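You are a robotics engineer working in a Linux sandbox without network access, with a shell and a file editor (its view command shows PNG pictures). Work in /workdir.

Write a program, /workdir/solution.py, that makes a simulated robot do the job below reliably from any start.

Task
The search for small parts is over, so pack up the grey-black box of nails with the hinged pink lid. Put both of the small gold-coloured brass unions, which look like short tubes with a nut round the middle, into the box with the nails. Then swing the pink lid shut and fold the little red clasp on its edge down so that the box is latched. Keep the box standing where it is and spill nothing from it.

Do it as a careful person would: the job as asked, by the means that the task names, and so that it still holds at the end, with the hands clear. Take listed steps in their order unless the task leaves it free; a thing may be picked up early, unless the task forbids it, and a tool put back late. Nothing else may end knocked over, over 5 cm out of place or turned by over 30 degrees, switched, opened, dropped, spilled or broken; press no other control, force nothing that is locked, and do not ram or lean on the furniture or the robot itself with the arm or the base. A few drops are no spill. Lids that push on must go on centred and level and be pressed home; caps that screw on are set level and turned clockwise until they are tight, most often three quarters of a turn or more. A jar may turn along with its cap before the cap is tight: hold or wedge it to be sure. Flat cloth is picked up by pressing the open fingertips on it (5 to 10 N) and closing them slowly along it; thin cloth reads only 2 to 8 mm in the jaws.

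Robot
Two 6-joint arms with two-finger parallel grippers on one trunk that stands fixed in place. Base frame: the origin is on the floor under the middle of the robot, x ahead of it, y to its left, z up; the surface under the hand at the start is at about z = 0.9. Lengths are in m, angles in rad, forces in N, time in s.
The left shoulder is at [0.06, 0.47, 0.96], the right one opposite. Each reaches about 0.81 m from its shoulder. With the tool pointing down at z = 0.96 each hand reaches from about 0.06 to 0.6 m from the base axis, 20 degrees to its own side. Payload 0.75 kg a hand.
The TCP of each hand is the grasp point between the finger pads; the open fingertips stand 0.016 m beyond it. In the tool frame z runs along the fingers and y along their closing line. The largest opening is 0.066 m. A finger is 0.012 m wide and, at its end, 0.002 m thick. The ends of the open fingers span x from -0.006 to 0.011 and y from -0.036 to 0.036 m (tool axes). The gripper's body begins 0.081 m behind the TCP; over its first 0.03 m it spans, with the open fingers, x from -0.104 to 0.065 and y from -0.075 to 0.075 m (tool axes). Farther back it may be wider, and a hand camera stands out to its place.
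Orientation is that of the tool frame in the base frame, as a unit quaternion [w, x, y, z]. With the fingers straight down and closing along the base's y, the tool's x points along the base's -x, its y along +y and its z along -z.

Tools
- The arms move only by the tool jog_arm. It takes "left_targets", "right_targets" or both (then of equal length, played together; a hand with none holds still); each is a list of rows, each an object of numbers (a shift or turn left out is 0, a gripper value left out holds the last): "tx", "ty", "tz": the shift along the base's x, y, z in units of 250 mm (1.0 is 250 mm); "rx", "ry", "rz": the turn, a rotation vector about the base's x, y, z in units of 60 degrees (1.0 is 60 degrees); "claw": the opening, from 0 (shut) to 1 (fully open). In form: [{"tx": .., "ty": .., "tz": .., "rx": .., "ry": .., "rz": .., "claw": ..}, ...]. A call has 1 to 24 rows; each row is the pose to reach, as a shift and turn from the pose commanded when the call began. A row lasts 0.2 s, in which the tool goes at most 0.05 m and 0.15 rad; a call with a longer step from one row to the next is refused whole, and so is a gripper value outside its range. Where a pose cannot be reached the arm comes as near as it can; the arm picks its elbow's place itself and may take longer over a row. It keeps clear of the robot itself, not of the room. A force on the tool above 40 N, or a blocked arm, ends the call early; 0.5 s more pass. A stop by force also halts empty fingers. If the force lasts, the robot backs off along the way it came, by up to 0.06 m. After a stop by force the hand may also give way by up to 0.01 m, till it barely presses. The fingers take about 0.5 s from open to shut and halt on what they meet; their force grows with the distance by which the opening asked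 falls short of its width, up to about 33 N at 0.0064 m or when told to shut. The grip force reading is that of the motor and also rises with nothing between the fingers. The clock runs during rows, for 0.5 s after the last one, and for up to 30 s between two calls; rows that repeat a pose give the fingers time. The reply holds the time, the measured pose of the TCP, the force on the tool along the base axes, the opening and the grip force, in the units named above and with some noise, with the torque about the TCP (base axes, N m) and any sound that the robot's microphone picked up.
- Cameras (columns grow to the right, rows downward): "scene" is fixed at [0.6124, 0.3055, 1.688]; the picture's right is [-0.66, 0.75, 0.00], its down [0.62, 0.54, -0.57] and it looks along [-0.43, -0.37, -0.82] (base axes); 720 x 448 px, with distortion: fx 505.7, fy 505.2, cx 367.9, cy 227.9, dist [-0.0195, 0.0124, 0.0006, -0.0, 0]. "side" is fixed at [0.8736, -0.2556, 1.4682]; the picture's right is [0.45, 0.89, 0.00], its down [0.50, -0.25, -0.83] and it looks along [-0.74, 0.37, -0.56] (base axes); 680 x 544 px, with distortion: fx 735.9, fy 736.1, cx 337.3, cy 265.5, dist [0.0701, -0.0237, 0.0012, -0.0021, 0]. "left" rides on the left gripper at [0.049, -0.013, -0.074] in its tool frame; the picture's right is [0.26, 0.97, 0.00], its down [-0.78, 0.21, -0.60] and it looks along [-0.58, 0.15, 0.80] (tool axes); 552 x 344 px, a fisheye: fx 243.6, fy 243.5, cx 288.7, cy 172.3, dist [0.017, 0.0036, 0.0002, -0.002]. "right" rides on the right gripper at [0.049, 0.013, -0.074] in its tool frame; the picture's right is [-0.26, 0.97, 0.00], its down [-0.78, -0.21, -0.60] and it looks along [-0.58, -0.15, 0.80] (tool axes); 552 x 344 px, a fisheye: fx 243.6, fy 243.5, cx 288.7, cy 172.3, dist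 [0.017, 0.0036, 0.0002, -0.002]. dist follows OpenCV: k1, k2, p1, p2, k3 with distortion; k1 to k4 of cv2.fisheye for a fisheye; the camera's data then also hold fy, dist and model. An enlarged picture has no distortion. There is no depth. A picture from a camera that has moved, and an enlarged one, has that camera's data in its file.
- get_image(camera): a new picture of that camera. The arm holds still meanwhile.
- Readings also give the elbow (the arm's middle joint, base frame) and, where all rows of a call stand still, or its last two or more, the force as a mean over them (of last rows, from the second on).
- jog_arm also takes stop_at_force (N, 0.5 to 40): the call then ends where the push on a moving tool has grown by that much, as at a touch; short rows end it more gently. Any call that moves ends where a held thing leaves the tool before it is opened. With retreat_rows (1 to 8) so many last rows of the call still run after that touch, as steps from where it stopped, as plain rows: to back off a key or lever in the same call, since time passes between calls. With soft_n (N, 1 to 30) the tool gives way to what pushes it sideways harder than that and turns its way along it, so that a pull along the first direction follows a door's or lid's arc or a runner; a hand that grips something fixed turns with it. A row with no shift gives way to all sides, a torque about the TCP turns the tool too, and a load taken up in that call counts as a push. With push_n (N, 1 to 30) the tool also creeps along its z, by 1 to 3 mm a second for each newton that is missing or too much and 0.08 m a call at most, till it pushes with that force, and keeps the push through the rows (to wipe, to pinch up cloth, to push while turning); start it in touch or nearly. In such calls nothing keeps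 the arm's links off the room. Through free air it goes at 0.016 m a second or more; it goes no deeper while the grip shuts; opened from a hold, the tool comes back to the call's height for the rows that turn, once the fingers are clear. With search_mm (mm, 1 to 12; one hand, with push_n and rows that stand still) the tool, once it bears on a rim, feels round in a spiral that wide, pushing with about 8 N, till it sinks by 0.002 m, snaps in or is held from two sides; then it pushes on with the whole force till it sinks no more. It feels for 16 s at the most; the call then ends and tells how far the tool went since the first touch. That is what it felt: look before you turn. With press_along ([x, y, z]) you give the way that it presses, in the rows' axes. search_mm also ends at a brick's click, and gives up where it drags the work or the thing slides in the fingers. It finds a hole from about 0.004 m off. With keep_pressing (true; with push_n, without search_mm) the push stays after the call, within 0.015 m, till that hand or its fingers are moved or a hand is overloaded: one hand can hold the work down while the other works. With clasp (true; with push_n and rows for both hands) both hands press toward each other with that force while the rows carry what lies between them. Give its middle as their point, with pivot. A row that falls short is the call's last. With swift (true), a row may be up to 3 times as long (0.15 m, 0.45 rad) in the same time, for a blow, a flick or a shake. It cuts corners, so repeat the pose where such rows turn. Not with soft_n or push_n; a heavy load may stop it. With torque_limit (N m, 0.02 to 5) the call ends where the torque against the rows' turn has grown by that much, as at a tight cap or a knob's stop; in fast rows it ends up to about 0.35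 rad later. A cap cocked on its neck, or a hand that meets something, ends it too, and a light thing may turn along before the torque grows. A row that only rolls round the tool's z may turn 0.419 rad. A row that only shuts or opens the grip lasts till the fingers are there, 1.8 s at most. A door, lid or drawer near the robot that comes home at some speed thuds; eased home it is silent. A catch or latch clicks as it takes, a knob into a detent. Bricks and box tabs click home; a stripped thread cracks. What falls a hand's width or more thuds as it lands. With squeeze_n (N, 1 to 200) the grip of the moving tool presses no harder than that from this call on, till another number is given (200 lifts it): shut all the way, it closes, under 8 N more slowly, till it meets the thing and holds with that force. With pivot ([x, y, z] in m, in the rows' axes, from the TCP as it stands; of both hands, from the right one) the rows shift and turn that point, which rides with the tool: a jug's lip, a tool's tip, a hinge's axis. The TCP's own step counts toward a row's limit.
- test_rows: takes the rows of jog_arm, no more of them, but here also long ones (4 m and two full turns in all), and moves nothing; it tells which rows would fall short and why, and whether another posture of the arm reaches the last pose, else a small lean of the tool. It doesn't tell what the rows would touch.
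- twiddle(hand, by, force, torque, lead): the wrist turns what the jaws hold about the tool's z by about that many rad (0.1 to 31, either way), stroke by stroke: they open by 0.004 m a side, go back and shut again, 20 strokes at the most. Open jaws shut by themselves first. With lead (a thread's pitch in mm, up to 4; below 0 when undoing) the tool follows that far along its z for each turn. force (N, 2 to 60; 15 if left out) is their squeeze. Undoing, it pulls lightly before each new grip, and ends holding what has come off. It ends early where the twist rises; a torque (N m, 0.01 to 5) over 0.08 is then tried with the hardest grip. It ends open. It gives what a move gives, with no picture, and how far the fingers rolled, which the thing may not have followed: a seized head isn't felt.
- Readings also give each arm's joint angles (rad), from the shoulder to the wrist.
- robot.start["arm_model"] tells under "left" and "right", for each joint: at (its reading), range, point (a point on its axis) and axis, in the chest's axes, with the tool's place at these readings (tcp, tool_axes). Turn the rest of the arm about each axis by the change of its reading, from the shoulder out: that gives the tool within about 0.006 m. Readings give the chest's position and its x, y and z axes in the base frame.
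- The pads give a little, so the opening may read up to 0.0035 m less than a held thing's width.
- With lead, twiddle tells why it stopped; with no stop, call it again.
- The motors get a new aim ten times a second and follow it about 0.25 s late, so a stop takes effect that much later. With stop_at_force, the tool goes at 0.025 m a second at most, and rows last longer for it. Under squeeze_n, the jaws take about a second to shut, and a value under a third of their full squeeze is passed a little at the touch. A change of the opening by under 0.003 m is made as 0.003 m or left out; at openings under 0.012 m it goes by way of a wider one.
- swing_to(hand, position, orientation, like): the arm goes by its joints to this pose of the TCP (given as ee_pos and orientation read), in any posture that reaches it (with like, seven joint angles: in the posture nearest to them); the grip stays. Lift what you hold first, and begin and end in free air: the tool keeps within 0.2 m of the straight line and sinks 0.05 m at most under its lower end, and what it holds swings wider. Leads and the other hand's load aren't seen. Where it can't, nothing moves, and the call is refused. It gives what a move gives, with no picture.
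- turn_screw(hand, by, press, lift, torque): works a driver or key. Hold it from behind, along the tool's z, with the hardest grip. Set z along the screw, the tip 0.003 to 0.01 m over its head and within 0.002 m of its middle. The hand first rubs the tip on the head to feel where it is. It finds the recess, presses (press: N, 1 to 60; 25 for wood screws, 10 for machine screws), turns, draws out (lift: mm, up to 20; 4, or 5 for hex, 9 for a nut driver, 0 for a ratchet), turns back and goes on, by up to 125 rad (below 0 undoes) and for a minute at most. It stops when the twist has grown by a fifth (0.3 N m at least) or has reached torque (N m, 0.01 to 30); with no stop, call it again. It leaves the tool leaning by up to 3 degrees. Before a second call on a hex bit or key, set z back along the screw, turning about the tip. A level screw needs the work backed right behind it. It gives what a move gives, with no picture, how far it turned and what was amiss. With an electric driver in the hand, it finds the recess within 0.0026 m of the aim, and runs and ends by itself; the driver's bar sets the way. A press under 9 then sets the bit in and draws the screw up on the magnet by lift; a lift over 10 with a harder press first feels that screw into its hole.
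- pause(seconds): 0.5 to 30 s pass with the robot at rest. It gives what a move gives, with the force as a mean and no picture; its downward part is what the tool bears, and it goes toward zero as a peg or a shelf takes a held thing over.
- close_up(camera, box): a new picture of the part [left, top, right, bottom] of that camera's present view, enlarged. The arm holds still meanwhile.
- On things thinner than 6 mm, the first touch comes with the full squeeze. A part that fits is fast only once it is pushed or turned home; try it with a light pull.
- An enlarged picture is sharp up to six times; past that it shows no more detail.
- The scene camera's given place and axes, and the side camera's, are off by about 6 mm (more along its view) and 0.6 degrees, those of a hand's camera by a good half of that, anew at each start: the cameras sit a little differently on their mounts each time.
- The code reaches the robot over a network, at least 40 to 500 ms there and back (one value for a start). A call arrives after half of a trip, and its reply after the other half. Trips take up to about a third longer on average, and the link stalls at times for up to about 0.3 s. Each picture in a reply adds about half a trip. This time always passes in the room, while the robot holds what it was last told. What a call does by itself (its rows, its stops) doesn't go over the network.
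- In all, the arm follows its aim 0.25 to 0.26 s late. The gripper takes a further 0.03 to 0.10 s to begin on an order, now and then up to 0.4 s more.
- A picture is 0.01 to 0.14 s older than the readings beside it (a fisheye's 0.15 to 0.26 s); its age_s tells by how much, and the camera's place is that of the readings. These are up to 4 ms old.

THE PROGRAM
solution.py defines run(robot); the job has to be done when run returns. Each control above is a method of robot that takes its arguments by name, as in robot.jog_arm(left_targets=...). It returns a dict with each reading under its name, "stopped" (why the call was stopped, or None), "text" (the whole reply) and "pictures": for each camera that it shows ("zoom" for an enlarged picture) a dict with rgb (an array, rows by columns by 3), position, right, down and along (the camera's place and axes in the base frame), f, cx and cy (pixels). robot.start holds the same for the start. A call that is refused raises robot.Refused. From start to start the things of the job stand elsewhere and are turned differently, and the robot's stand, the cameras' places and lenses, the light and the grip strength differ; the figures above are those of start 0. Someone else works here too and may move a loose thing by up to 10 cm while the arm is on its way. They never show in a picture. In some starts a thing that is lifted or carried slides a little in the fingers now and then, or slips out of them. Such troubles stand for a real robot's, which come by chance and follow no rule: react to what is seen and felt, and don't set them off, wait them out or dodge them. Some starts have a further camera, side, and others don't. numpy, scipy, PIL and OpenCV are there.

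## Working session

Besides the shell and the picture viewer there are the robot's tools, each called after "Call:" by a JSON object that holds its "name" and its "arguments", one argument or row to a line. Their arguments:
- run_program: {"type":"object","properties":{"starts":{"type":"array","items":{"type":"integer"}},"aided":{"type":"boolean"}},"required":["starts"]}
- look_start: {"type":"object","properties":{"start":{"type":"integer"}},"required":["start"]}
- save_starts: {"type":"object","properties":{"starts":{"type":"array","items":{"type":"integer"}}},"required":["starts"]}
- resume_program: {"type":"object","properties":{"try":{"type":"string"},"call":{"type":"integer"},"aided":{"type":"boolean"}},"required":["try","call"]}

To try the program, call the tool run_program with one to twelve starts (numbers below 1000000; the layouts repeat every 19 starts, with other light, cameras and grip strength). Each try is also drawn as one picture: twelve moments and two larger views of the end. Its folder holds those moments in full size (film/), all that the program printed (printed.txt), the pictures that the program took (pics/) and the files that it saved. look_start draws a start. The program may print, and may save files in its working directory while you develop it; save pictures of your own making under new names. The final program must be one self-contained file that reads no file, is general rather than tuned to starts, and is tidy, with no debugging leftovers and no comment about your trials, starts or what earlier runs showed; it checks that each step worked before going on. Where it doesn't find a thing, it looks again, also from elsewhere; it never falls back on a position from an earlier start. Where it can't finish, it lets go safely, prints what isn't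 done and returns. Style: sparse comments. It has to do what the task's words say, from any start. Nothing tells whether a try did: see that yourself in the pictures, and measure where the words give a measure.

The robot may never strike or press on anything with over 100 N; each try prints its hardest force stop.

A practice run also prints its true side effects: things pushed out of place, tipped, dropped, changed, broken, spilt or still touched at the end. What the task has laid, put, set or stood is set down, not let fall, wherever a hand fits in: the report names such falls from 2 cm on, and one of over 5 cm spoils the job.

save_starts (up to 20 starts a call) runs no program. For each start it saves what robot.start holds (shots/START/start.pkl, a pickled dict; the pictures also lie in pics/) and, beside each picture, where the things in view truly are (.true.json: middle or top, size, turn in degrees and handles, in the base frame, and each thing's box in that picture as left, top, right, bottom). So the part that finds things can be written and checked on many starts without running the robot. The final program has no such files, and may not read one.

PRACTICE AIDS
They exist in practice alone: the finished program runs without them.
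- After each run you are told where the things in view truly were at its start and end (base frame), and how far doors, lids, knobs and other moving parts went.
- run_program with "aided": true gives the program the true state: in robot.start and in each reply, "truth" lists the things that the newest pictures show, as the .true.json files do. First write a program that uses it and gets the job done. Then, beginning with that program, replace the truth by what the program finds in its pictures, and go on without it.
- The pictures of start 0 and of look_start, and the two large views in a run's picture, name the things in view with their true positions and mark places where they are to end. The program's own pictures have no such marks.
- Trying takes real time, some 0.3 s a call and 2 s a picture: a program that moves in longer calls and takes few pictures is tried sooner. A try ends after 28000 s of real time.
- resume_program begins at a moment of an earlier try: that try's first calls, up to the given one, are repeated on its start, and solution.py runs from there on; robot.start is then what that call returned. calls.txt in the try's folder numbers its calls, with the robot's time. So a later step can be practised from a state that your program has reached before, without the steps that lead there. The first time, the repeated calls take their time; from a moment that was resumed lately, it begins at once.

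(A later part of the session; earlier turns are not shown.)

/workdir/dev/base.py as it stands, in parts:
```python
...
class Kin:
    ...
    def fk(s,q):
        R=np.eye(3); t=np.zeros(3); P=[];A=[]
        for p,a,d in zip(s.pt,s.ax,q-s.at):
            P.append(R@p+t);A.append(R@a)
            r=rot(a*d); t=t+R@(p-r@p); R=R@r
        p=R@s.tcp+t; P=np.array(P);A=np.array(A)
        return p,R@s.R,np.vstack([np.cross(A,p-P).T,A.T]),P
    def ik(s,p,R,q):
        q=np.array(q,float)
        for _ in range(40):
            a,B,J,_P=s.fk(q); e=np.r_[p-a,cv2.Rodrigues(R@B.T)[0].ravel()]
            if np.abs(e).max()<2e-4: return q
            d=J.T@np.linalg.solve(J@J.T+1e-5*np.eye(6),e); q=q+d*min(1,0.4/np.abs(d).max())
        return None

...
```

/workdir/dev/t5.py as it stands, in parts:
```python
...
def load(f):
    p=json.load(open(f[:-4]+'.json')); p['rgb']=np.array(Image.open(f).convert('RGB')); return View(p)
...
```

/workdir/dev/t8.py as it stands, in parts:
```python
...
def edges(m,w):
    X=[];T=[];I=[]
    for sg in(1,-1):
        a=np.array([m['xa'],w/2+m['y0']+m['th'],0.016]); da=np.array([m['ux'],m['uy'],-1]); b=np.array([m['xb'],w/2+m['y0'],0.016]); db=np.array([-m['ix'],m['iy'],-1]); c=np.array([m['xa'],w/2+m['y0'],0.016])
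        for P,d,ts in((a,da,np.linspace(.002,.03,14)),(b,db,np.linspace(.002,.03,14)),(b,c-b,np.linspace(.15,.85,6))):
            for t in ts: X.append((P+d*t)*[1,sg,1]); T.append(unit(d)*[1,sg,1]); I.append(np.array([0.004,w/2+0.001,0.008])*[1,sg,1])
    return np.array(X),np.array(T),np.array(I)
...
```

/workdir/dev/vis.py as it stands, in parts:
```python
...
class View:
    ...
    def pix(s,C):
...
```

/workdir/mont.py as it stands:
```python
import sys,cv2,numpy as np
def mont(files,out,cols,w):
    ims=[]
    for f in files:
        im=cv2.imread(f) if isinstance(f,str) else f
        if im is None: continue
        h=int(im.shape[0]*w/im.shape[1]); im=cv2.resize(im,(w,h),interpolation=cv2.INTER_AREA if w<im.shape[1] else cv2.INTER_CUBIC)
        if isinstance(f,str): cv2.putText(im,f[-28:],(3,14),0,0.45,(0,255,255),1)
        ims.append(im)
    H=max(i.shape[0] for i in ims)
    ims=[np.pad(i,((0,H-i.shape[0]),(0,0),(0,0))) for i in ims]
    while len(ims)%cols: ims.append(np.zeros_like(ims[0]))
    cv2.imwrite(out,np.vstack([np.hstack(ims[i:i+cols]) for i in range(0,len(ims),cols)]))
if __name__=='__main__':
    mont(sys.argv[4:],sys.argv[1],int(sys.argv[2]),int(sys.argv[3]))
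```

```bash
cd /workdir; cat > dev/t13.py <<'E'
import sys; sys.path.insert(0,'dev'); sys.path.insert(0,'.')
from base import *
np.set_printoptions(suppress=True,precision=1,linewidth=220,formatter={'float':lambda x:f'{x:6.1f}'})
s=0
log=pickle.load(open(f'runs/008_start{s}/log.pkl','rb')); st=log[0]['r']
side='right'
k=Kin(st,side); qp=np.array(st[side+'_joint angles'])[k.idx]
for e in log:
    if e['kind']!='jog' or e['side']!=side: continue
    r=e['r']; q=np.array(r[side+'_joint angles'])[k.idx]; p,R,J,P=k.fk(q); qc=k.ik(e['cp'],e['cR'],q)
    f=r.get(side+'_mean force',r[side+'_force'])
    print(e['tag'][:1] or '-','dq',np.clip((q-qp)*1e3,-999,999),'lag',(qc-q)*1e3,'tau',J.T@np.r_[f,r[side+'_torque']],'q2 %.2f'%q[2],r['stopped'] or ''); qp=q
E
python3 dev/t13.py
```

```text
- dq [-363.0 -502.0  719.0    3.0 -209.0 -365.0] lag [   1.4  -11.3   14.7   -2.4  -19.3    2.5] tau [   0.0   -0.2   -4.3    0.0   -2.1    0.0] q2 1.65 
v dq [ 309.0  588.0 -468.0   -5.0 -314.0  304.0] lag [   2.6   16.2  -27.1    1.3   10.5    1.2] tau [  -0.4    1.8    5.4   -0.1    4.1   -0.0] q2 1.18 
w dq [  10.0    2.0  -19.0   49.0  -58.0  -25.0] lag [   2.7    9.7  -29.7    1.0    9.9    2.7] tau [  -0.2    1.2    2.4   -0.2    1.7   -0.0] q2 1.16 
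w dq [   9.0    0.0   36.0  -33.0   88.0   41.0] lag [   3.7   -1.0  -14.7   -1.9   16.7    1.0] tau [  -0.7   -1.4   -3.8   -0.2   -2.7   -0.0] q2 1.20 
w dq [ -19.0   12.0  -57.0  -17.0  -39.0  -18.0] lag [  -2.8   17.0  -23.4   -4.0    3.5    0.5] tau [   0.4    2.0    5.8    0.3    4.3    0.1] q2 1.14 
w dq [  -9.0    0.0   28.0   -7.0   44.0   14.0] lag [  -3.1  -15.6   -8.2   -4.1    9.8    2.0] tau [   0.3   -0.8   -5.0    0.2   -4.2   -0.0] q2 1.17 
w dq [  21.0    0.0    1.0  -11.0    3.0  -44.0] lag [   5.3   15.3   -6.5   -5.2    5.9    3.5] tau [  -0.6   -2.0   -1.9   -0.1   -0.5    0.1] q2 1.17 
w dq [ -23.0   10.0    2.0   47.0  -29.0   44.0] lag [  -3.2   19.1  -13.4    6.3    4.4    2.7] tau [   0.6   -1.6   -0.3    0.2    0.9   -0.1] q2 1.17 
w dq [  -3.0   -5.0   12.0  -14.0  -46.0   37.0] lag [  -1.9  -22.3  -14.9   -4.1    6.1    6.5] tau [   0.3   -0.7   -6.0    0.3   -4.5    0.0] q2 1.18 
w dq [   0.0   -2.0  -21.0   16.0    4.0  -88.0] lag [   3.0   -1.8  -35.1   -2.6   15.9   -3.5] tau [  -0.4    2.9    3.3   -0.3    1.2    0.0] q2 1.16 
w dq [   0.0   -1.0  -12.0  -21.0   24.0   95.0] lag [  -1.4  -20.0  -20.6   -3.2   13.2    0.2] tau [   0.8    4.0    2.9    0.4    0.1   -0.0] q2 1.15 
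w dq [  33.0    1.0   33.0   35.0   58.0 -108.0] lag [   1.9   16.2  -15.0   -1.2   13.7   -4.0] tau [   0.1   -1.5   -1.2    0.0   -0.6    0.0] q2 1.18 
v dq [   2.0  -45.0  232.0 -141.0 -341.0 -206.0] lag [   5.1  -16.6  -17.0  -10.4    5.6    9.7] tau [   0.1   -0.1   -5.5   -0.2   -3.8    0.1] q2 1.42 
v dq [-259.0  -45.0  -15.0  267.0   91.0 -999.0] lag [   7.3  -17.3   -3.2  -17.4  -15.5   10.2] tau [   0.7    2.9    3.6   -0.1    1.1   -0.0] q2 1.40 
v dq [-242.0  -44.0  263.0  525.0 -197.0 -873.0] lag [   2.1  -23.0   22.3   -1.4  -39.4   -8.1] tau [  -1.2   -0.5   -3.7    0.6   -2.3   -0.0] q2 1.66 
w dq [ -16.0   -2.0  -17.0    7.0  -26.0  -26.0] lag [   3.0  -29.2    6.7    3.7  -42.4  -10.4] tau [   0.5    3.2    2.6   -0.7    0.7   -0.1] q2 1.65 
w dq [   0.0  -14.0   43.0   12.0   31.0  -37.0] lag [   9.8  -30.9   15.5   -2.2  -31.9   -1.0] tau [  -1.8    1.0   -4.0    0.4   -3.6   -0.1] q2 1.69 
w dq [   0.0    4.0  -38.0  -26.0  -56.0    2.0] lag [  15.5    0.3    6.7   -8.0  -46.3    2.7] tau [   1.1    0.5    4.9   -0.8    3.4    0.0] q2 1.65 
w dq [  -3.0    1.0    9.0   51.0   28.0   -2.0] lag [   9.7  -17.1   22.5    0.9  -38.5   -2.7] tau [  -0.2   -0.7   -2.4    0.5   -1.6   -0.0] q2 1.66 
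w dq [  19.0   -7.0    0.0   12.0   37.0   26.0] lag [  15.3  -31.1   -7.3   -1.7  -23.3    9.4] tau [  -0.5    3.6    2.2   -1.1   -0.6   -0.1] q2 1.66 
w dq [ -25.0    0.0    0.0   -4.0  -23.0  -24.0] lag [  12.6  -11.6   12.3   -8.3  -40.4    2.7] tau [  -0.1   -0.9   -2.8    1.0   -1.0    0.1] q2 1.66 
w dq [  28.0    0.0   -4.0  -89.0    0.0   -5.0] lag [  16.3    2.6   -1.5  -10.7  -34.8    8.9] tau [   0.9    0.7    3.9   -0.6    2.4    0.1] q2 1.66 
w dq [  -3.0    0.0  -12.0   75.0   39.0  103.0] lag [   7.4    2.0    3.8   -2.3  -35.1    4.6] tau [   1.1   -0.0    2.6   -0.6    1.8   -0.1] q2 1.64 
w dq [  -2.0    2.0    2.0  -87.0  -81.0    0.0] lag [  11.1    4.8   12.3   -9.4  -40.8   10.6] tau [   0.1   -2.5   -1.6    0.6    0.4    0.0] q2 1.65 
w dq [   0.0   16.0   16.0   80.0   -1.0  -88.0] lag [  10.0    3.8   11.4   -1.7  -39.7    2.7] tau [   0.0   -3.1   -2.7    0.7   -0.1   -0.1] q2 1.66 
v dq [ 766.0  -79.0  218.0 -999.0 -329.0  999.0] lag [   8.0   19.8  -22.2  -11.6   17.6   18.3] tau [  -1.5   -0.1    3.8    0.6    1.9    0.1] q2 1.88 
w dq [   0.0    2.0    0.0   -9.0    0.0   16.0] lag [  -1.0   20.7  -17.3   -3.0    8.3   11.6] tau [   0.5   -1.0   -0.1    0.0    0.4   -0.0] q2 1.88 
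w dq [  20.0    0.0   14.0  -45.0   -7.0   -7.0] lag [   6.7   15.1   -8.9  -11.3   10.7   16.9] tau [  -0.3   -1.7   -2.2   -0.4   -0.5    0.1] q2 1.89 
w dq [  -6.0    0.0  -23.0  101.0   32.0    9.0] lag [  -1.3    2.4  -20.9   -4.9   10.4   10.4] tau [  -0.7    2.7    4.2    0.7    1.2   -0.1] q2 1.87 
w dq [ -21.0   -2.0  -16.0  -85.0   37.0  -72.0] lag [  -2.5   -7.2  -20.2  -17.1   13.6   12.5] tau [   0.1    2.9    2.5    0.8   -0.0    0.1] q2 1.85 
w dq [   4.0    0.0   21.0  -25.0 -102.0   14.0] lag [   5.6   -7.0   -6.8   -2.9    5.7    7.8] tau [   1.2    0.1   -3.6   -0.5   -1.6    0.0] q2 1.88 
w dq [   0.0    0.0   21.0   28.0   16.0   84.0] lag [   1.8   24.3  -14.7   -4.5   15.5   13.1] tau [  -0.0   -2.1   -2.3   -0.6   -0.8   -0.1] q2 1.90 
w dq [  16.0    0.0    0.0   72.0   -4.0  -28.0] lag [   4.8   -3.0  -14.4   -8.7    6.8   17.4] tau [   0.1    1.9   -0.0   -0.1   -0.5   -0.1] q2 1.90 
w dq [ -14.0    0.0  -16.0  -33.0   30.0   -5.0] lag [  -3.2    3.9  -23.3  -13.0   13.0   12.3] tau [  -0.2    2.0    2.7    0.7    0.4    0.1] q2 1.88 
w dq [   1.0   16.0  -17.0   28.0   12.0  -14.0] lag [  -3.6   20.4  -23.7    5.8    5.1   -2.2] tau [  -2.0    0.2    4.4    0.4    2.2   -0.1] q2 1.86 
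w dq [  -1.0   -2.0   -2.0  -23.0   -1.0  -39.0] lag [  -4.1    4.7  -13.9   -5.8    4.3    4.7] tau [   0.9    0.8   -0.7    0.2   -0.7    0.1] q2 1.86 
v dq [-442.0   70.0 -274.0  843.0  647.0 -999.0] lag [   9.2   15.1  -10.8  -21.0   -3.3   14.9] tau [   0.2    1.1    5.0    0.1    2.7    0.0] q2 1.59 
v dq [-143.0  131.0 -385.0    5.0  145.0 -999.0] lag [   7.7   -9.6   22.9  -13.8  -43.5   11.6] tau [   0.5    1.9    5.7    0.0    3.6    0.0] q2 1.20 
- dq [ -12.0 -606.0  446.0  -21.0  269.0  999.0] lag [   6.3  -12.3   13.9   -4.5   -0.4   16.5] tau [   0.3   -0.1   -4.4    0.1   -3.2   -0.0] q2 1.65 
```

```bash
cd /workdir; python3 dev/t7.py | grep '^0'; python3 - <<'E'
import pickle,json,glob,numpy as np
for s in range(19):
    d=pickle.load(open(f'shots/{s}/start.pkl','rb')); th={}
    for f in glob.glob(f'shots/{s}/pics/*.true.json'):
        for t in json.load(open(f))['things']: th[(t['name'],tuple(t['centre']))]=t
    print(s,'cam',np.round(d['pictures']['scene']['position'],2),np.round(d['pictures']['side']['position'],2),[ (c[:2],t.get('yaw')) for (n,c),t in th.items() if n in('brass union','nail box')],'Ly',d['left_ee_pos'][1],'sh',np.round(d['arm_model']['left']['point'][1],3),np.round(d['chest position'],3)[2])
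E
```

```text
0 start0 l rms [0.8 0.8 0.5 0.2 0.2 0.1] off [ 0.7 -1.   0.9 -1.1 -1.9 -1.5] cam [1.3 2.8 4.2] [-0.7  0.5  0. ]
0 start0 r rms [0.6 0.4 0.9 0.1 0.2 0.1] off [ 0.1  0.4 -0.4 -1.4  1.7 -1. ] cam [-5.8 -1.6  6.8] [-0.6  0.1 -0. ]
0 start4 l rms [0.7 0.5 0.8 0.1 0.1 0.1] off [-0.6 -1.3  1.4  2.7 -1.6  0.5] cam [ 3.5 -0.  -5. ] [-0.4  0.2 -0. ]
0 start4 r rms [0.6 0.6 0.6 0.2 0.2 0.1] off [-0.8  0.2 -0.3  1.4  1.5  1.1] cam [-3.9 -1.5  3.9] [-0.3 -0.1  0. ]
0 start13 l rms [0.9 1.1 1.1 0.3 0.3 0.1] off [-0.1 -1.9  2.3  1.8 -3.  -1.6] cam [ 2.  -1.6  8. ] [-0.2  0.4  0.1]
0 start13 r rms [1.2 0.9 1.1 0.3 0.3 0.3] off [ 1.  -0.9  1.4 -0.6 -3.4  4.6] cam [0.8 5.1 0.2] [ 0.8 -0.3  0.1]
0 cam [0.61 0.31 1.69] [ 0.87 -0.26  1.47] [((0.422, 0.201), 118.0), ((0.359, -0.03), -90.0), ((0.323, -0.183), 96.0)] Ly 0.104 sh [0.06 0.47 0.  ] 0.96
1 cam [ 0.93 -0.19  1.45] [0.25 0.66 1.45] [((0.385, 0.223), -132.0), ((0.359, -0.03), -90.0), ((0.351, -0.216), 177.0)] Ly 0.0749 sh [0.06 0.47 0.  ] 0.96
2 cam [ 0.89 -0.27  1.51] [0.6  0.28 1.71] [((0.33, 0.119), -164.0), ((0.359, -0.03), -90.0), ((0.463, -0.224), -179.0)] Ly 0.0988 sh [0.06 0.47 0.  ] 0.96
3 cam [0.72 0.23 1.66] [ 0.37 -0.56  1.62] [((0.476, 0.153), 37.0), ((0.359, -0.03), -90.0), ((0.324, -0.199), -114.0)] Ly 0.0866 sh [0.06 0.47 0.  ] 0.96
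4 cam [0.87 0.4  1.47] [ 0.78 -0.53  1.47] [((0.434, 0.201), -63.0), ((0.408, -0.08), -90.0), ((0.403, -0.255), -116.0)] Ly 0.0641 sh [0.06 0.47 0.  ] 0.96
5 cam [0.41 0.47 1.65] [ 0.67 -0.34  1.65] [((0.276, 0.144), -33.0), ((0.359, -0.03), -90.0), ((0.411, -0.196), -94.0)] Ly 0.1056 sh [0.06 0.47 0.  ] 0.96
6 cam [ 0.92 -0.06  1.51] [ 0.79 -0.63  1.84] [((0.292, 0.22), 113.0), ((0.359, -0.03), -90.0), ((0.318, -0.181), 15.0)] Ly 0.0897 sh [0.06 0.47 0.  ] 0.96
7 cam [ 0.9  -0.35  1.49] [0.83 0.36 1.51] [((0.459, 0.125), 20.0), ((0.359, -0.03), -90.0), ((0.496, -0.213), 62.0)] Ly 0.1006 sh [0.06 0.47 0.  ] 0.96
8 cam [0.85 0.19 1.52] [ 0.65 -0.41  1.65] [((0.295, 0.067), 93.0), ((0.358, -0.08), -90.0), ((0.367, -0.244), 104.0)] Ly 0.0482 sh [0.06 0.47 0.  ] 0.96
9 cam [ 0.92 -0.11  1.58] [ 0.89 -0.73  1.81] [((0.335, 0.156), 113.0), ((0.359, -0.03), -90.0), ((0.381, -0.324), 123.0)] Ly 0.0772 sh [0.06 0.47 0.  ] 0.96
10 cam [0.74 0.67 1.64] [ 0.77 -0.45  1.64] [((0.556, 0.176), 77.0), ((0.408, -0.08), -90.0), ((0.463, -0.251), 51.0)] Ly 0.4705 sh [0.06 0.47 0.  ] 0.96
11 cam [0.72 0.15 1.69] [ 0.86 -0.62  1.84] [((0.414, 0.192), 29.0), ((0.359, -0.03), -90.0), ((0.285, -0.256), -83.0)] Ly 0.0882 sh [0.06 0.47 0.  ] 0.96
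12 cam [0.25 0.63 1.81] [ 0.88 -0.15  1.73] [((0.276, 0.006), 150.0), ((0.359, -0.08), -90.0), ((0.407, -0.321), 112.0)] Ly 0.4696 sh [0.06 0.47 0.  ] 0.96
13 cam [ 0.71 -0.4   1.61] [0.88 0.24 1.48] [((0.43, 0.174), 4.0), ((0.359, -0.03), -90.0), ((0.335, -0.252), -120.0)] Ly 0.0843 sh [0.06 0.47 0.  ] 0.96
14 cam [0.94 0.25 1.93] [ 0.76 -0.52  1.93] [((0.444, 0.167), 166.0), ((0.359, -0.03), -90.0), ((0.283, -0.197), -155.0)] Ly 0.0768 sh [0.06 0.47 0.  ] 0.96
15 cam [0.83 0.31 1.51] [ 0.87 -0.38  1.96] [((0.487, 0.133), -164.0), ((0.359, -0.03), -90.0), ((0.506, -0.137), 111.0)] Ly 0.0996 sh [0.06 0.47 0.  ] 0.96
16 cam [0.92 0.53 1.6 ] [ 0.56 -0.55  1.6 ] [((0.445, 0.083), -166.0), ((0.409, -0.08), -90.0), ((0.453, -0.233), -126.0)] Ly 0.4702 sh [0.06 0.47 0.  ] 0.96
17 cam [ 0.87 -0.01  1.62] [ 0.52 -0.58  1.62] [((0.276, 0.191), 67.0), ((0.359, -0.03), -90.0), ((0.381, -0.269), -112.0)] Ly 0.0838 sh [0.06 0.47 0.  ] 0.96
18 cam [0.65 0.53 1.99] [0.98 0.16 1.51] [((0.543, 0.136), 24.0), ((0.409, -0.08), -90.0), ((0.441, -0.314), -34.0)] Ly 0.0712 sh [0.06 0.47 0.  ] 0.96
```

```bash
cd /workdir; cat > dev/t14.py <<'E'
import sys,json,glob; sys.path.insert(0,'dev'); sys.path.insert(0,'.')
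from base import pickle
from vis import *
from mont import mont
np.set_printoptions(suppress=True,precision=0,linewidth=200)
ims=[]
for s in range(20):
    d=pickle.load(open(f'shots/{s}/start.pkl','rb')); th={}
    for f in glob.glob(f'shots/{s}/pics/*.true.json'):
        for t in json.load(open(f))['things']: th[(t['name'],tuple(t['centre']))]=t
    b=[np.array(c) for n,c in th if n=='nail box'][0]
    o=[]
    for cam in('scene','left'):
        v=View(d['pictures'][cam])
        def col(c,h):
            P=np.array(c)+np.random.uniform(-1,1,(200,3))*[*h,0]; u=v.pix((P-v.p)@v.R).astype(int); return np.median(v.rgb[u[:,1].clip(0,v.rgb.shape[0]-1),u[:,0].clip(0,v.rgb.shape[1]-1)],0)
        if cam=='scene': o+=['lid',col([b[0]+.09,b[1],.942],(.025,.07)),'nails',col([b[0],b[1],.915],(.02,.07)),'bench',col([.35,.25,.9],(.05,.05)),'mean',v.rgb.mean((0,1))]
    print(s,*o)
    v=View(d['pictures']['scene']); X,Y=np.meshgrid(np.arange(0.8,0.1,-0.003),np.arange(0.62,-0.62,-0.003),indexing='ij')
    u=v.pix((np.c_[X.ravel(),Y.ravel(),np.full(X.size,0.91)]-v.p)@v.R).reshape(*X.shape,2).astype(np.float32)
    if s in(1,4,5,6,10,12,14,16,18): ims.append(cv2.remap(v.rgb[...,::-1],u[...,0],u[...,1],cv2.INTER_LINEAR))
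mont(ims,'v/a.png',3,500)
E
python3 dev/t14.py
```

```text
0 lid [230. 179. 174.] nails [120. 104.  93.] bench [73. 73. 81.] mean [89. 89. 90.]
1 lid [239. 177. 180.] nails [112. 101.  94.] bench [75. 78. 90.] mean [ 97.  98. 100.]
2 lid [240. 184. 182.] nails [116. 105.  98.] bench [72. 77. 88.] mean [ 98. 102. 103.]
3 lid [251. 218. 228.] nails [129. 122. 119.] bench [ 87.  94. 112.] mean [104. 110. 119.]
4 lid [241. 194. 197.] nails [130. 116. 112.] bench [82. 82. 92.] mean [93. 94. 97.]
5 lid [235. 190. 187.] nails [114. 109. 100.] bench [72. 78. 87.] mean [91. 96. 99.]
6 lid [254. 195. 190.] nails [138. 124. 115.] bench [ 88.  90. 103.] mean [109. 108. 110.]
7 lid [244. 179. 186.] nails [110. 104. 100.] bench [73. 78. 94.] mean [103. 109. 114.]
8 lid [254. 216. 218.] nails [150. 143. 136.] bench [ 82.  88. 102.] mean [115. 120. 124.]
9 lid [232. 172. 178.] nails [112. 102.  96.] bench [75. 78. 92.] mean [89. 90. 96.]
10 lid [249. 208. 204.] nails [129. 113.  99.] bench [ 98. 100. 105.] mean [110. 110. 106.]
11 lid [251. 216. 209.] nails [136. 124. 112.] bench [ 88.  90. 100.] mean [114. 114. 115.]
12 lid [246. 198. 195.] nails [113. 106.  97.] bench [74. 79. 89.] mean [103. 109. 112.]
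13 lid [229. 168. 170.] nails [111. 100.  93.] bench [67. 70. 81.] mean [91. 92. 94.]
14 lid [236. 192. 196.] nails [124. 115. 111.] bench [76. 82. 97.] mean [111. 119. 126.]
15 lid [252. 200. 208.] nails [131. 120. 115.] bench [ 88.  92. 106.] mean [102. 108. 114.]
16 lid [234. 180. 186.] nails [104.  94.  93.] bench [ 94.  97. 112.] mean [102. 105. 110.]
17 lid [222. 166. 172.] nails [120. 114. 112.] bench [76. 82. 99.] mean [87. 91. 99.]
18 lid [241. 184. 191.] nails [110. 100.  96.] bench [75. 78. 88.] mean [100. 104. 110.]
19 lid [230. 180. 186.] nails [108.  98.  94.] bench [81. 83. 96.] mean [ 93.  94. 101.]
```

View /workdir/v/a.png

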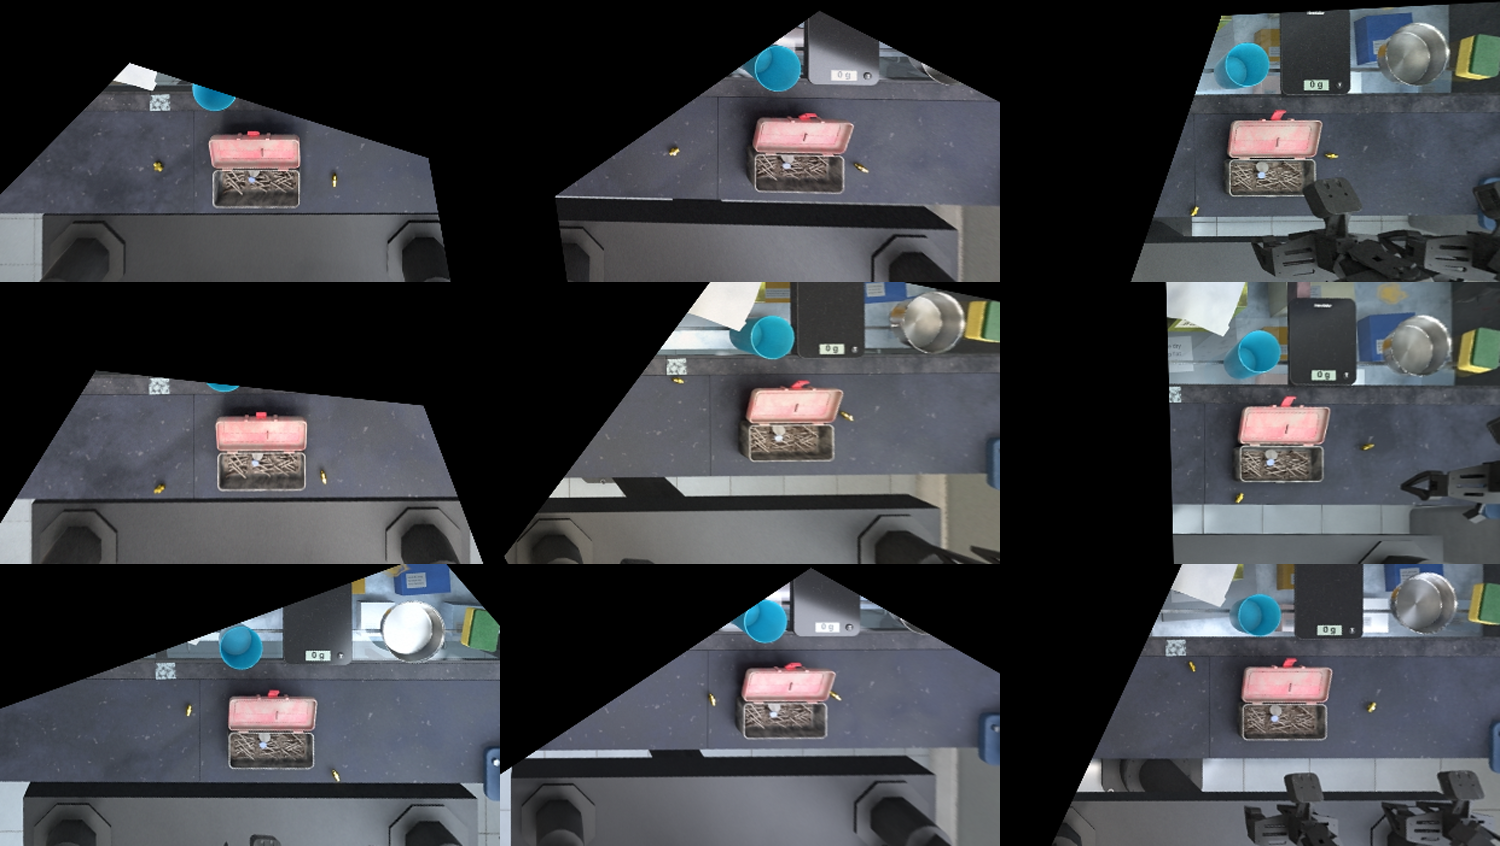

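```bash
cd /workdir; cat > dev/t15.py <<'E'
import sys; sys.path.insert(0,'dev'); sys.path.insert(0,'.')
from base import *
np.set_printoptions(suppress=True,precision=1,linewidth=220)
for s in(0,4,13):
  log=pickle.load(open(f'runs/008_start{s}/log.pkl','rb')); st=log[0]['r']
  for side in('left','right'):
    k=Kin(st,side); qp=np.array(st[side+'_joint angles'])[k.idx]; A=[];y=[];jj=[]
    for e in log:
        if e['kind']!='jog' or e['side']!=side: continue
        r=e['r']; q=np.array(r[side+'_joint angles'])[k.idx]; p,R,J,P=k.fk(q); qc=k.ik(e['cp'],e['cR'],q); Ji=np.linalg.inv(J)
        g=-J[2]*9.81; g2=np.array([np.cross(p-0.12*R[:,2]-P[j],[0,0,-9.81])@J[3:,j] for j in range(6)])
        for j in range(6):
            if qc is not None and e['tag']=='wiggle' and abs(q-qp)[j]>0.004:
                A.append(np.r_[np.eye(6)[j]*np.sign(q-qp)[j],Ji[j,:3],Ji[j,3:]@R,Ji[j,3:],np.eye(6)[j,[1,2,4]]*g2[j]]); y.append((qc-q)[j]); jj.append(j)
        qp=q
    A,y,jj=map(np.array,(A,y,jj))
    for name,cols in(('tool',range(12)),('base',[*range(9),12,13,14]),('tool+g',[*range(12),15,16,17])):
        B=A[:,list(cols)]; c=np.linalg.lstsq(B,y,rcond=None)[0]; e=(B@c-y)*1e3
        print(s,side,name,'h',c[:6]*1e3,'dp',c[6:9]*1e3,'dr',c[9:12]*1e3,c[12:]*1e3,'res',np.array([e[jj==j].std() for j in range(6)]))
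E
python3 dev/t15.py
```

```text
0 left tool h [ 3.1 17.2  5.   3.8  4.6  2.4] dp [-0.1 -1.7 -5.6] dr [-16.4   7.8   1. ] [] res [2.6 3.2 5.9 3.9 5.  4.7]
0 left base h [ 3.8 19.   5.2  4.5  4.3  2.7] dp [-1.  -3.9 -0.5] dr [ 0.7 -4.6  6.9] [] res [ 3.6  5.   7.9  6.9 14.5  5.5]
0 left tool+g h [ 2.7 19.6  5.8  3.7  4.5  2.2] dp [ 0.9 -1.8 -7.8] dr [-18.   10.3   0.1] [ -4.7  -1.8 -10.4] res [2.1 2.3 5.7 3.8 4.7 4.8]
0 right tool h [ 3.4 13.4  6.7  2.9  3.2  1.3] dp [ 0.4  1.9 -4.6] dr [15.2  6.  -1.1] [] res [3.1 5.1 3.9 3.9 4.2 5.1]
0 right base h [ 3.2 15.8  6.   2.5  4.   2.3] dp [-0.8  3.9  0.7] dr [ 1.9 -4.8 -4.7] [] res [ 4.1  4.1  8.1  4.8 14.5  6.2]
0 right tool+g h [ 3.6 17.7  6.4  3.   3.7  1.4] dp [ 2.6  4.2 -7.5] dr [15.8  7.8 -0.5] [-6.8  1.4 -9.4] res [2.1 2.4 3.7 3.8 3.6 5. ]
4 left tool h [ 2.2 20.4  4.5  3.8  3.7  2.5] dp [ 0.6 -1.5 -3.6] dr [-19.9   1.7  -0.3] [] res [3.  2.8 4.9 3.5 3.8 3.6]
4 left base h [ 3.5 20.8  4.2  3.7  3.8  2.5] dp [-3.3 -4.  -1.2] dr [ 1.4 -7.1  8.5] [] res [3.6 2.6 5.8 5.5 9.4 4.4]
4 left tool+g h [ 2.5 20.3  5.1  3.9  3.6  2.6] dp [ 2.2 -4.  -8.3] dr [-20.1   4.4  -0.2] [ -5.8   1.3 -11.4] res [1.6 3.  5.  3.  3.7 3.5]
4 right tool h [2.1 5.  6.7 0.9 4.2 2.8] dp [ 1.4  2.3 -5.7] dr [12.8  8.  -1.8] [] res [ 2.3 10.6  2.8  4.   4.1  4.4]
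4 right base h [ 2.3 11.   7.1  1.4  4.   3.1] dp [ 0.   3.5 -1.4] dr [-1.1 -2.7 -3.6] [] res [ 3.4  9.1  6.9  5.3 12.1  5.4]
4 right tool+g h [ 2.1 19.4  7.   0.7  4.2  2.9] dp [ 2.1  2.6 -6.9] dr [13.8  9.5 -1.3] [ -5.7  -0.2 -10.9] res [2.  1.4 2.7 4.  3.8 4.4]
13 left tool h [ 2.7 16.8  5.9  2.8  3.8  2.7] dp [-0.3 -1.4 -6.1] dr [-16.8   7.4   0.1] [] res [ 2.4 11.4  4.2  3.5  4.7  3.3]
13 left base h [ 3.2 17.2  6.   3.1  3.5  3.7] dp [-1.  -3.8 -1. ] dr [-0.7 -4.4  9. ] [] res [ 3.8 10.2  8.1  7.  15.3  5.1]
13 left tool+g h [ 2.3 15.1  7.   2.4  4.   2.6] dp [  1.4  -2.7 -10.6] dr [-18.7  11.2  -0.6] [-5.2 -1.6  9.1] res [ 1.8 10.7  3.8  3.1  3.8  3.3]
13 right tool h [ 1.8 14.5  8.6  1.6  3.9  1. ] dp [ 0.   1.7 -3.9] dr [ 9.9  8.5 -3.1] [] res [2.4 5.5 3.7 3.7 3.3 4.5]
13 right base h [ 1.7 17.1  8.2  0.7  4.3  1.6] dp [-0.4  2.6 -0.3] dr [-0.7  0.5 -3.8] [] res [ 4.1  5.1  6.4  5.9 11.   5.5]
13 right tool+g h [ 1.9 19.2  8.1  1.9  4.3  1.1] dp [ 1.4  2.4 -6.9] dr [11.5 11.7 -2. ] [-5.7 -1.2  1.1] res [1.6 2.4 3.5 3.6 2.8 4.5]
```

```bash
mkdir -p /workdir/src; cd /workdir; cat > src/a_core.py <<'E'
"""Packs the two brass unions into the nail box, shuts its lid and latches the clasp."""
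import itertools

import cv2
import numpy as np
from scipy.ndimage import map_coordinates
from scipy.spatial.transform import Rotation

X, Y, UP = np.eye(3)
BENCH = 0.9

# Box frame: origin on the bench under the middle of the box, x toward the hinge.
BODY = np.array([0.0446, 0.1025, 0.034])
HINGE = np.array([0.046, 0.0, 0.035])
CLASP = np.array([-0.0445, 0.0, 0.044])
LID_OPEN = np.radians(166)
UNION_LENGTH, UNION_WIDTH = 0.024, 0.013

# Hand poses are those of the point between the fingertips, TIP in the tool frame.
TIP = np.array([0.004, 0.0, 0.016])
MAX_OPENING = 0.066
FRICTION_LAG = np.array([0.0025, 0.0185, 0.006, 0.003, 0.0035, 0.002])


class Trouble(Exception):
    pass


def unit(v):
    v = np.asarray(v, float)
    return v / np.linalg.norm(v, axis=-1, keepdims=True)


def rot(v):
    return cv2.Rodrigues(np.asarray(v, float))[0]


def rotvec(R):
    return Rotation.from_matrix(R).as_rotvec()


def frame(z, y):
    z = unit(z)
    y = unit(y - z * np.dot(y, z))
    return np.column_stack([np.cross(y, z), y, z])


def between(a, b, step, turn=0.1):
    """Poses from a (left out) to b."""
    shift, spin = b[0] - a[0], rotvec(b[1] @ a[1].T)
    n = int(max(np.linalg.norm(shift) / step, np.linalg.norm(spin) / turn)) + 1
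    return [(a[0] + shift * i / n, rot(spin * i / n) @ a[1]) for i in range(1, n + 1)]


# ---------------------------------------------------------------- shapes

def rounded(half_x, half_y, radius, z, shift=0.0):
    angle = (np.arange(4)[:, None] + np.linspace(0, 1, 6)) * np.pi / 2
    x = np.array([[1], [-1], [-1], [1]]) * (half_x - radius) + radius * np.cos(angle)
    y = np.array([[1], [1], [-1], [-1]]) * (half_y - radius) + radius * np.sin(angle)
    return np.column_stack([x.ravel() + shift, y.ravel(), np.full(x.size, z)])


def swung(points, angle):
    return (points - HINGE) @ rot(Y * angle).T + HINGE


def outline(points, eye):
    """Samples of a convex body's silhouette, with their tangents and outward directions."""
    middle = points.mean(0)
    local = (points - eye) @ frame(middle - eye, unit([0.1, 1, 0.2]))
    hull = points[cv2.convexHull((1000 * local[:, :2] / local[:, 2:]).astype(np.float32), returnPoints=False).ravel()]
    sides = np.roll(hull, -1, 0) - hull
    ends = np.r_[0, np.cumsum(np.linalg.norm(sides, axis=1))]
    along = np.arange(0.002, ends[-1], 0.004)
    k = np.searchsorted(ends, along) - 1
    samples = hull[k] + unit(sides[k]) * (along - ends[k])[:, None]
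    return np.stack([samples, unit(sides[k]), unit(samples - middle)])


def box_edges(eye, lid_angle):
    lid = np.vstack([rounded(0.044, 0.103, 0.0123, 0.0368, 0.0012), rounded(0.044, 0.103, 0.0123, 0.0468, 0.0012),
                     rounded(0.0428, 0.1018, 0.0111, 0.048, 0.0012)])
    lid = outline(swung(lid, lid_angle), eye)
    if lid_angle == 0:
        return lid
    rim = outline(rounded(BODY[0], BODY[1], 0.0125, BODY[2]), eye)
    return np.concatenate([lid[:, lid[0, :, 0] > HINGE[0] + 0.01], rim[:, rim[0, :, 0] < HINGE[0] - 0.01]], 1)


def finger_edges(opening):
    """The edges of both fingertips as the hand camera sees them, measured from TIP."""
    back, across = np.linspace(0.002, 0.03, 14), np.linspace(0.0015, 0.0085, 6)
    lines = [([0.0049, 0.0016, 0], [0.204, 0.425, -1], [1, 1, 0.6], back),
             ([-0.0051, 0, 0], [-0.357, 0.099, -1], [-1, -1, 0], back),
             ([-0.0051, 0, 0], X, [0, -1, 1], across)]
    rows = [(start + Y * opening / 2 + t * np.array(way), unit(way), unit(out))
            for start, way, out, steps in lines for t in steps]
    one = np.array(rows).transpose(1, 0, 2)
    return np.concatenate([one, one * [1, -1, 1]], 1)


def finger_points(opening, grow=0.0):
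    """Points on the outside of each finger, measured from TIP."""
    back = np.array([0, 0.004, 0.009, 0.015, 0.022, 0.03, 0.04, 0.05, 0.062, 0.074])
    knots = [0, 0.035, 0.05, 0.074]
    low = np.interp(back, knots, [-0.005, -0.018, -0.024, -0.028]) - grow
    high = np.interp(back, knots, [0.005, 0.012, 0.022, 0.032]) + grow
    outer = np.interp(back, knots, [0.0016, 0.017, 0.022, 0.023]) + grow
    one = np.vstack([np.column_stack([x, opening / 2 + y, grow - back])
                     for x in (low, high) for y in (0 * back - grow, outer)])
    return one, one * [1, -1, 1]


PALM = np.array([[x, side * y, z] for side in (1, -1) for z in (-0.097, -0.127)
                 for x, y in ((-0.108, 0), (-0.108, 0.04), (-0.075, 0.06), (-0.04, 0.075), (0, 0.075),
                              (0.04, 0.075), (0.068, 0.045), (0.068, 0))]
                + [[x, side * 0.035, -0.082] for side in (1, 0, -1) for x in (0.03, 0.06)])


def gap_to(points, low, high):
    outside = np.maximum(low - points, points - high)
    return (np.linalg.norm(np.maximum(outside, 0), axis=1) + np.minimum(outside.max(1), 0)).min()


def gap_to_lid(points, lid_angle):
    shut = swung(points, -lid_angle)
    return min(gap_to(shut, [-0.044, -0.103, 0.036], [0.046, 0.103, 0.048]),
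               gap_to(shut, [-0.067, -0.013, 0.03], [-0.044, 0.013, 0.046]))


def gap_to_box(points, lid_angle):
    return min(gap_to(points, BODY * [-1, -1, 0], BODY), gap_to_lid(points, lid_angle))


# ---------------------------------------------------------------- seeing

class View:
    def __init__(self, picture):
        self.rgb = picture["rgb"].astype(np.float32)
        self.p = np.array(picture["position"], float)
        axes = np.column_stack([picture["right"], picture["down"], picture["along"]])
        self.R = Rotation.from_matrix(axes).as_matrix()
        self.f = np.array([picture["f"], picture.get("fy", picture["f"])], float)
        self.c = np.array([picture["cx"], picture["cy"]], float)
        self.fisheye = picture.get("model") == "fisheye"
        self.dist = np.array(picture.get("dist") or np.zeros(5), float)
        self.hidden = np.zeros(self.rgb.shape[:2], np.uint8)

    def pixels(self, local):
        x, y, z = np.moveaxis(local, -1, 0)
        d = self.dist
        if self.fisheye:
            r = np.hypot(x, y) + 1e-12
            t = np.arctan2(r, z)
            k = t * np.polyval([d[3], d[2], d[1], d[0], 1], t * t) / r
            return np.stack([x * k, y * k], -1) * self.f + self.c
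        x, y = x / np.maximum(z, 1e-3), y / np.maximum(z, 1e-3)
        r2 = np.minimum(x * x + y * y, 1.5)
        k = np.polyval([d[4], d[1], d[0], 1], r2)
        return np.stack([x * k + 2 * d[2] * x * y + d[3] * (r2 + 2 * x * x),
                         y * k + 2 * d[3] * x * y + d[2] * (r2 + 2 * y * y)], -1) * self.f + self.c

    def project(self, points):
        return self.pixels((points - self.p) @ self.R)

    def rays(self, uv):
        K = np.array([[self.f[0], 0, self.c[0]], [0, self.f[1], self.c[1]], [0, 0, 1]])
        undo = cv2.fisheye.undistortPoints if self.fisheye else cv2.undistortPoints
        xy = undo(np.array(uv, float).reshape(-1, 1, 2), K, self.dist).reshape(-1, 2)
        return unit(np.column_stack([xy, np.ones(len(xy))])) @ self.R.T

    def bright_red(self):
        return (3 * self.rgb[..., 0] - self.rgb[..., 1] - self.rgb[..., 2]) / 8

    def dark(self):
        return -self.rgb.mean(2) / 2.5


def sample(image, uv, order=1, outside=0.0):
    return map_coordinates(image, [uv[..., 1], uv[..., 0]], order=order, cval=outside)


class EdgeFit:
    """Finds the camera's pose from a model's edges, as a shift and turn from a guess."""

    def __init__(self, view, image, edges, p, R, spread):
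        self.view, self.edges, self.p, self.R, self.spread = view, edges, p, R, spread
        self.image = cv2.GaussianBlur(image, (0, 0), 0.7)

    def pixels(self, points, d):
        return self.view.pixels((points - self.p - d[:3]) @ (rot(d[3:]) @ self.R))

    def lines(self, d):
        points, along, out = self.edges(self.p + d[:3])
        uv = self.pixels(points, d)
        tangent = unit(self.pixels(points + 1e-4 * along, d) - uv)
        normal = tangent[:, ::-1] * [1, -1]
        normal *= np.sign(np.sum((self.pixels(points + 1e-4 * out, d) - uv) * normal, 1))[:, None]
        return points, uv, tangent, normal

    def guesses(self, count):
        points, _, _, normal = (a[::2] for a in self.lines(np.zeros(6)))
        d = np.random.default_rng(0).standard_normal((count, 6)) @ np.linalg.cholesky(self.spread).T
        d *= np.linspace(0, 1.8, count)[:, None] ** 0.3
        uv = self.view.pixels((points - self.p - d[:, None, :3]) @ (Rotation.from_rotvec(d[:, 3:]).as_matrix() @ self.R))
        slopes = np.gradient(cv2.GaussianBlur(self.image, (0, 0), 2.0))
        gy, gx = (sample(g * (self.view.hidden == 0), uv, 0) for g in slopes)
        score = np.clip(-gx * normal[:, 0] - gy * normal[:, 1], -0.5, 1.5).sum(1)
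        return d[np.argsort(-score)[:5]]

    def measure(self, d, reach):
        points, uv, tangent, normal = self.lines(d)
        steps = np.arange(-reach - 1, reach + 1.1, 0.5)
        across = uv[:, None] + steps[:, None] * normal[:, None]
        profile = sum(sample(self.image, across + k * tangent[:, None]) for k in (-1.5, 0, 1.5)) / 3
        hidden = sample(self.view.hidden, across, 0, 1) > 0
        drop = -np.gradient(profile, 0.5, axis=1) * ~hidden
        k = 1 + np.argmax((drop * np.exp(-0.5 * (steps / (reach + 1)) ** 2))[:, 1:-1], 1)
        a, b, c = (drop[np.arange(len(k)), k + i] for i in (-1, 0, 1))
        offset = steps[k] + 0.5 * np.clip(0.5 * (a - c) / np.minimum(a - 2 * b + c, -1e-6), -1, 1)
        visible = ~hidden[:, len(steps) // 2]
        ok = visible & (b > 1)
        return points[ok], (uv + offset[:, None] * normal)[ok], normal[ok], visible.sum()

    def refine(self, d):
        prior = np.linalg.inv(self.spread)
        for reach in (7, 5, 3, 2, 2):
            points, uv, normal, visible = self.measure(d, reach)
            scale = max(0.6, reach / 3)
            for _ in range(3):
                miss = [np.sum((self.pixels(points, d + e) - uv) * normal, 1) for e in 1e-5 * np.eye(7, 6, -1)]
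                J = (np.array(miss[1:]) - miss[0]).T / 1e-5
                weight = 0.25 / (1 + (miss[0] / scale) ** 2) ** 2 / scale ** 2
                H = J.T @ (J * weight[:, None]) + prior
                d = d - np.linalg.solve(H, J.T @ (weight * miss[0]) + prior @ d)
        return int((np.abs(miss[0]) < 1).sum()), visible, d, np.linalg.inv(H)

    def best(self):
        return max((self.refine(d) for d in self.guesses(8000)), key=lambda fit: fit[0])


class Belief:
    """Kalman filter over each arm's joint offsets and camera mount, and the pose of the box."""

    ARM = [0.015, 0.025, 0.03, 0.035, 0.045, 0.045] + [0.004] * 3 + [0.007] * 3

    def __init__(self):
        self.x = np.r_[np.zeros(26), BENCH, 0.0]
        self.P = np.diag(np.square(self.ARM * 2 + [0, 0, 0.004, 0]))

    def box(self, x=None):
        x = self.x if x is None else x
        return x[24:27], rot(UP * x[27])

    def to_base(self, points):
        p, R = self.box()
        return p + np.asarray(points, float) @ R.T

    def to_box(self, points):
        p, R = self.box()
        return (points - p) @ R

    def loosen(self, where, by):
        self.P[where, where] += np.square(by)

    def box_may_have_moved(self, by):
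        self.loosen([24, 25, 27], [by, by, 6 * by])

    def put_box(self, x, y, yaw):
        self.x[[24, 25, 27]] = x, y, yaw
        self.box_may_have_moved(0.01)

    def fit(self, view, image, edges, camera, slack, least):
        """Fits the edges from camera(x), the camera's pose in their frame, and learns from a good fit."""
        p, R = camera(self.x)

        def shift(x):
            p2, R2 = camera(x)
            return np.r_[p2 - p, rotvec(R2 @ R.T)]

        A = np.column_stack([shift(self.x + e) / 1e-5 for e in 1e-5 * np.eye(len(self.x))])
        known = A @ self.P @ A.T
        spread = known + np.diag(np.square(np.repeat(slack, 3)))
        good, visible, d, after = EdgeFit(view, image, edges, p, R, spread).best()
        if good < max(least, 0.6 * visible) or d @ np.linalg.solve(spread, d) > 40:
            return False
        wanted = known @ np.linalg.solve(spread, d)
        for _ in range(2):
            self.x = self.x + self.P @ A.T @ np.linalg.solve(known, wanted - shift(self.x))
        gain = self.P @ A.T @ np.linalg.inv(spread)
        self.P = self.P - gain @ (spread - after) @ gain.T
        return True


def locate_box(views, bench, lid_angle):
    """Rough x, y and yaw of the box, from the pink of its lid and the rust of its nails."""
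    cell, half = 0.004, 42
    grid = np.stack(np.meshgrid(np.arange(0, 0.85, cell), np.arange(-0.7, 0.7, cell), indexing="ij"), -1)
    pink, rust = np.zeros((2,) + grid.shape[:2], np.float32)
    for view in views:
        r, g, b = np.moveaxis(cv2.GaussianBlur(view.rgb, (0, 0), 1), -1, 0)
        is_pink = (r > 150) & (r - g > 0.07 * r) & (r - g < 0.5 * r) & (np.abs(g - b) < 0.12 * r)
        is_rust = (r > b + 2) & (r > g) & (r > 70) & ~is_pink
        for layer, mask, z in ((pink, is_pink, 0.045), (rust, is_rust, 0.018)):
            uv = view.project(np.dstack([grid, np.full(grid.shape[:2], bench + z)]))
            layer += sample((mask & (view.hidden == 0)).astype(np.float32), uv)
    patch = np.stack(np.mgrid[-half:half + 1, -half:half + 1], -1) * cell
    lid_x = swung(UP * 0.042, lid_angle)[0]
    best = (0, None)
    for yaw in np.radians(np.arange(-180, 180, 3)):
        u, v = np.moveaxis(patch @ rot(UP * yaw)[:2, :2], -1, 0)
        off_lid = np.maximum(np.abs(u - lid_x) - 0.044, np.abs(v) - 0.103)
        lid, body = off_lid < 0, (np.abs(u) < 0.04) & (np.abs(v) < 0.1)
        shape = lid - 0.5 * (~lid & (off_lid < 0.02))
        score = (cv2.matchTemplate(np.minimum(pink, 1.2), shape.astype(np.float32), cv2.TM_CCORR) / lid.sum()
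                 + 0.2 * cv2.matchTemplate(np.minimum(rust, 1), body.astype(np.float32), cv2.TM_CCORR) / body.sum())
        i, j = np.unravel_index(score.argmax(), score.shape)
        if score[i, j] > max(best[0], 0.4):
            best = (score[i, j], (*grid[i + half, j + half], yaw))
    return best[1]


def gold_spots(view, height):
    """Union-sized patches of brass lying at this height, as (middle, axis, length), likeliest first."""
    r, g, b = np.moveaxis(cv2.GaussianBlur(view.rgb, (0, 0), 0.7), -1, 0)
    warm = (r + g) / 2
    gold = (warm - b > 0.26 * warm + 6) & (g > 0.65 * r) & (g < 1.1 * r)
    joined = cv2.morphologyEx(gold.astype(np.uint8), cv2.MORPH_CLOSE, np.ones((5, 5), np.uint8))
    count, labels, stats, centres = cv2.connectedComponentsWithStats(joined)
    spots = []
    for k in range(1, count):
        ray = view.rays(centres[k])[0]
        if ray[2] > -0.35 or stats[k, 4] < 10:
            continue
        depth = (height - view.p[2]) / ray[2]
        area = stats[k, 4] * (depth / view.f[0]) ** 2
        patch = labels == k
        if not 6e-5 < area < 5e-4 or np.percentile(1 - b[patch] / warm[patch], 80) < 0.4:
            continue
        rays = view.rays(np.argwhere(patch)[:, ::-1])
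        flat = rays * (depth / (rays @ ray))[:, None] - ray * depth
        _, sizes, axes = np.linalg.svd(flat - flat.mean(0), full_matrices=False)
        length, width = sizes[:2] * np.sqrt(12 / len(flat))
        if 0.01 < length < 0.034 and 0.005 < width < 0.02:
            axis = unit(np.cross(np.cross(ray, axes[0]), UP))
            spots.append((abs(np.log(area / 2.2e-4)), (view.p + ray * depth, axis, length)))
    return [spot for _, spot in sorted(spots, key=lambda s: s[0])]

E
cat > dev/u1.py <<'E'
import sys,json,glob,pickle,time; sys.path.insert(0,'src')
from a_core import *
np.set_printoptions(suppress=True,precision=3,linewidth=200)
for s in range(20):
    d=pickle.load(open(f'shots/{s}/start.pkl','rb')); th={}
    for f in glob.glob(f'shots/{s}/pics/*.true.json'):
        for t in json.load(open(f))['things']: th[(t['name'],tuple(t['centre']))]=t
    b=[np.array(c) for n,c in th if n=='nail box'][0]; U=[np.array(c) for n,c in th if n=='brass union']
    V={k:View(p) for k,p in d['pictures'].items()}; t=time.time()
    o=[]
    for vs in([V['scene']],[V['side']],[V['scene'],V['side']]):
        r=locate_box(vs,0.9,LID_OPEN); o.append(None if r is None else (int((r[0]-b[0])*1e3),int((r[1]-b[1])*1e3),int(np.degrees(r[2]))))
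    txt=''
    for k,v in V.items():
        txt+=' '+k[:2]+':'
        for p,a,l in gold_spots(v,0.906):
            e=min(np.linalg.norm(p-u) for u in U); txt+=f'{e*1e3:.0f} ' if e<0.04 else f'[{p[0]:.2f},{p[1]:.2f}] '
    print(s,o,txt,round(time.time()-t,1))
E
python3 dev/u1.py
```

```text
Traceback (most recent call last):
  File "/workdir/dev/u1.py", line 9, in <module>
    V={k:View(p) for k,p in d['pictures'].items()}; t=time.time()
         ~~~~^^^
  File "/workdir/src/a_core.py", line 147, in __init__
    self.dist = np.array(picture.get("dist") or np.zeros(5), float)
                         ^^^^^^^^^^^^^^^^^^^^^^^^^^^^^^^^^^
ValueError: The truth value of an array with more than one element is ambiguous. Use a.any() or a.all()
```

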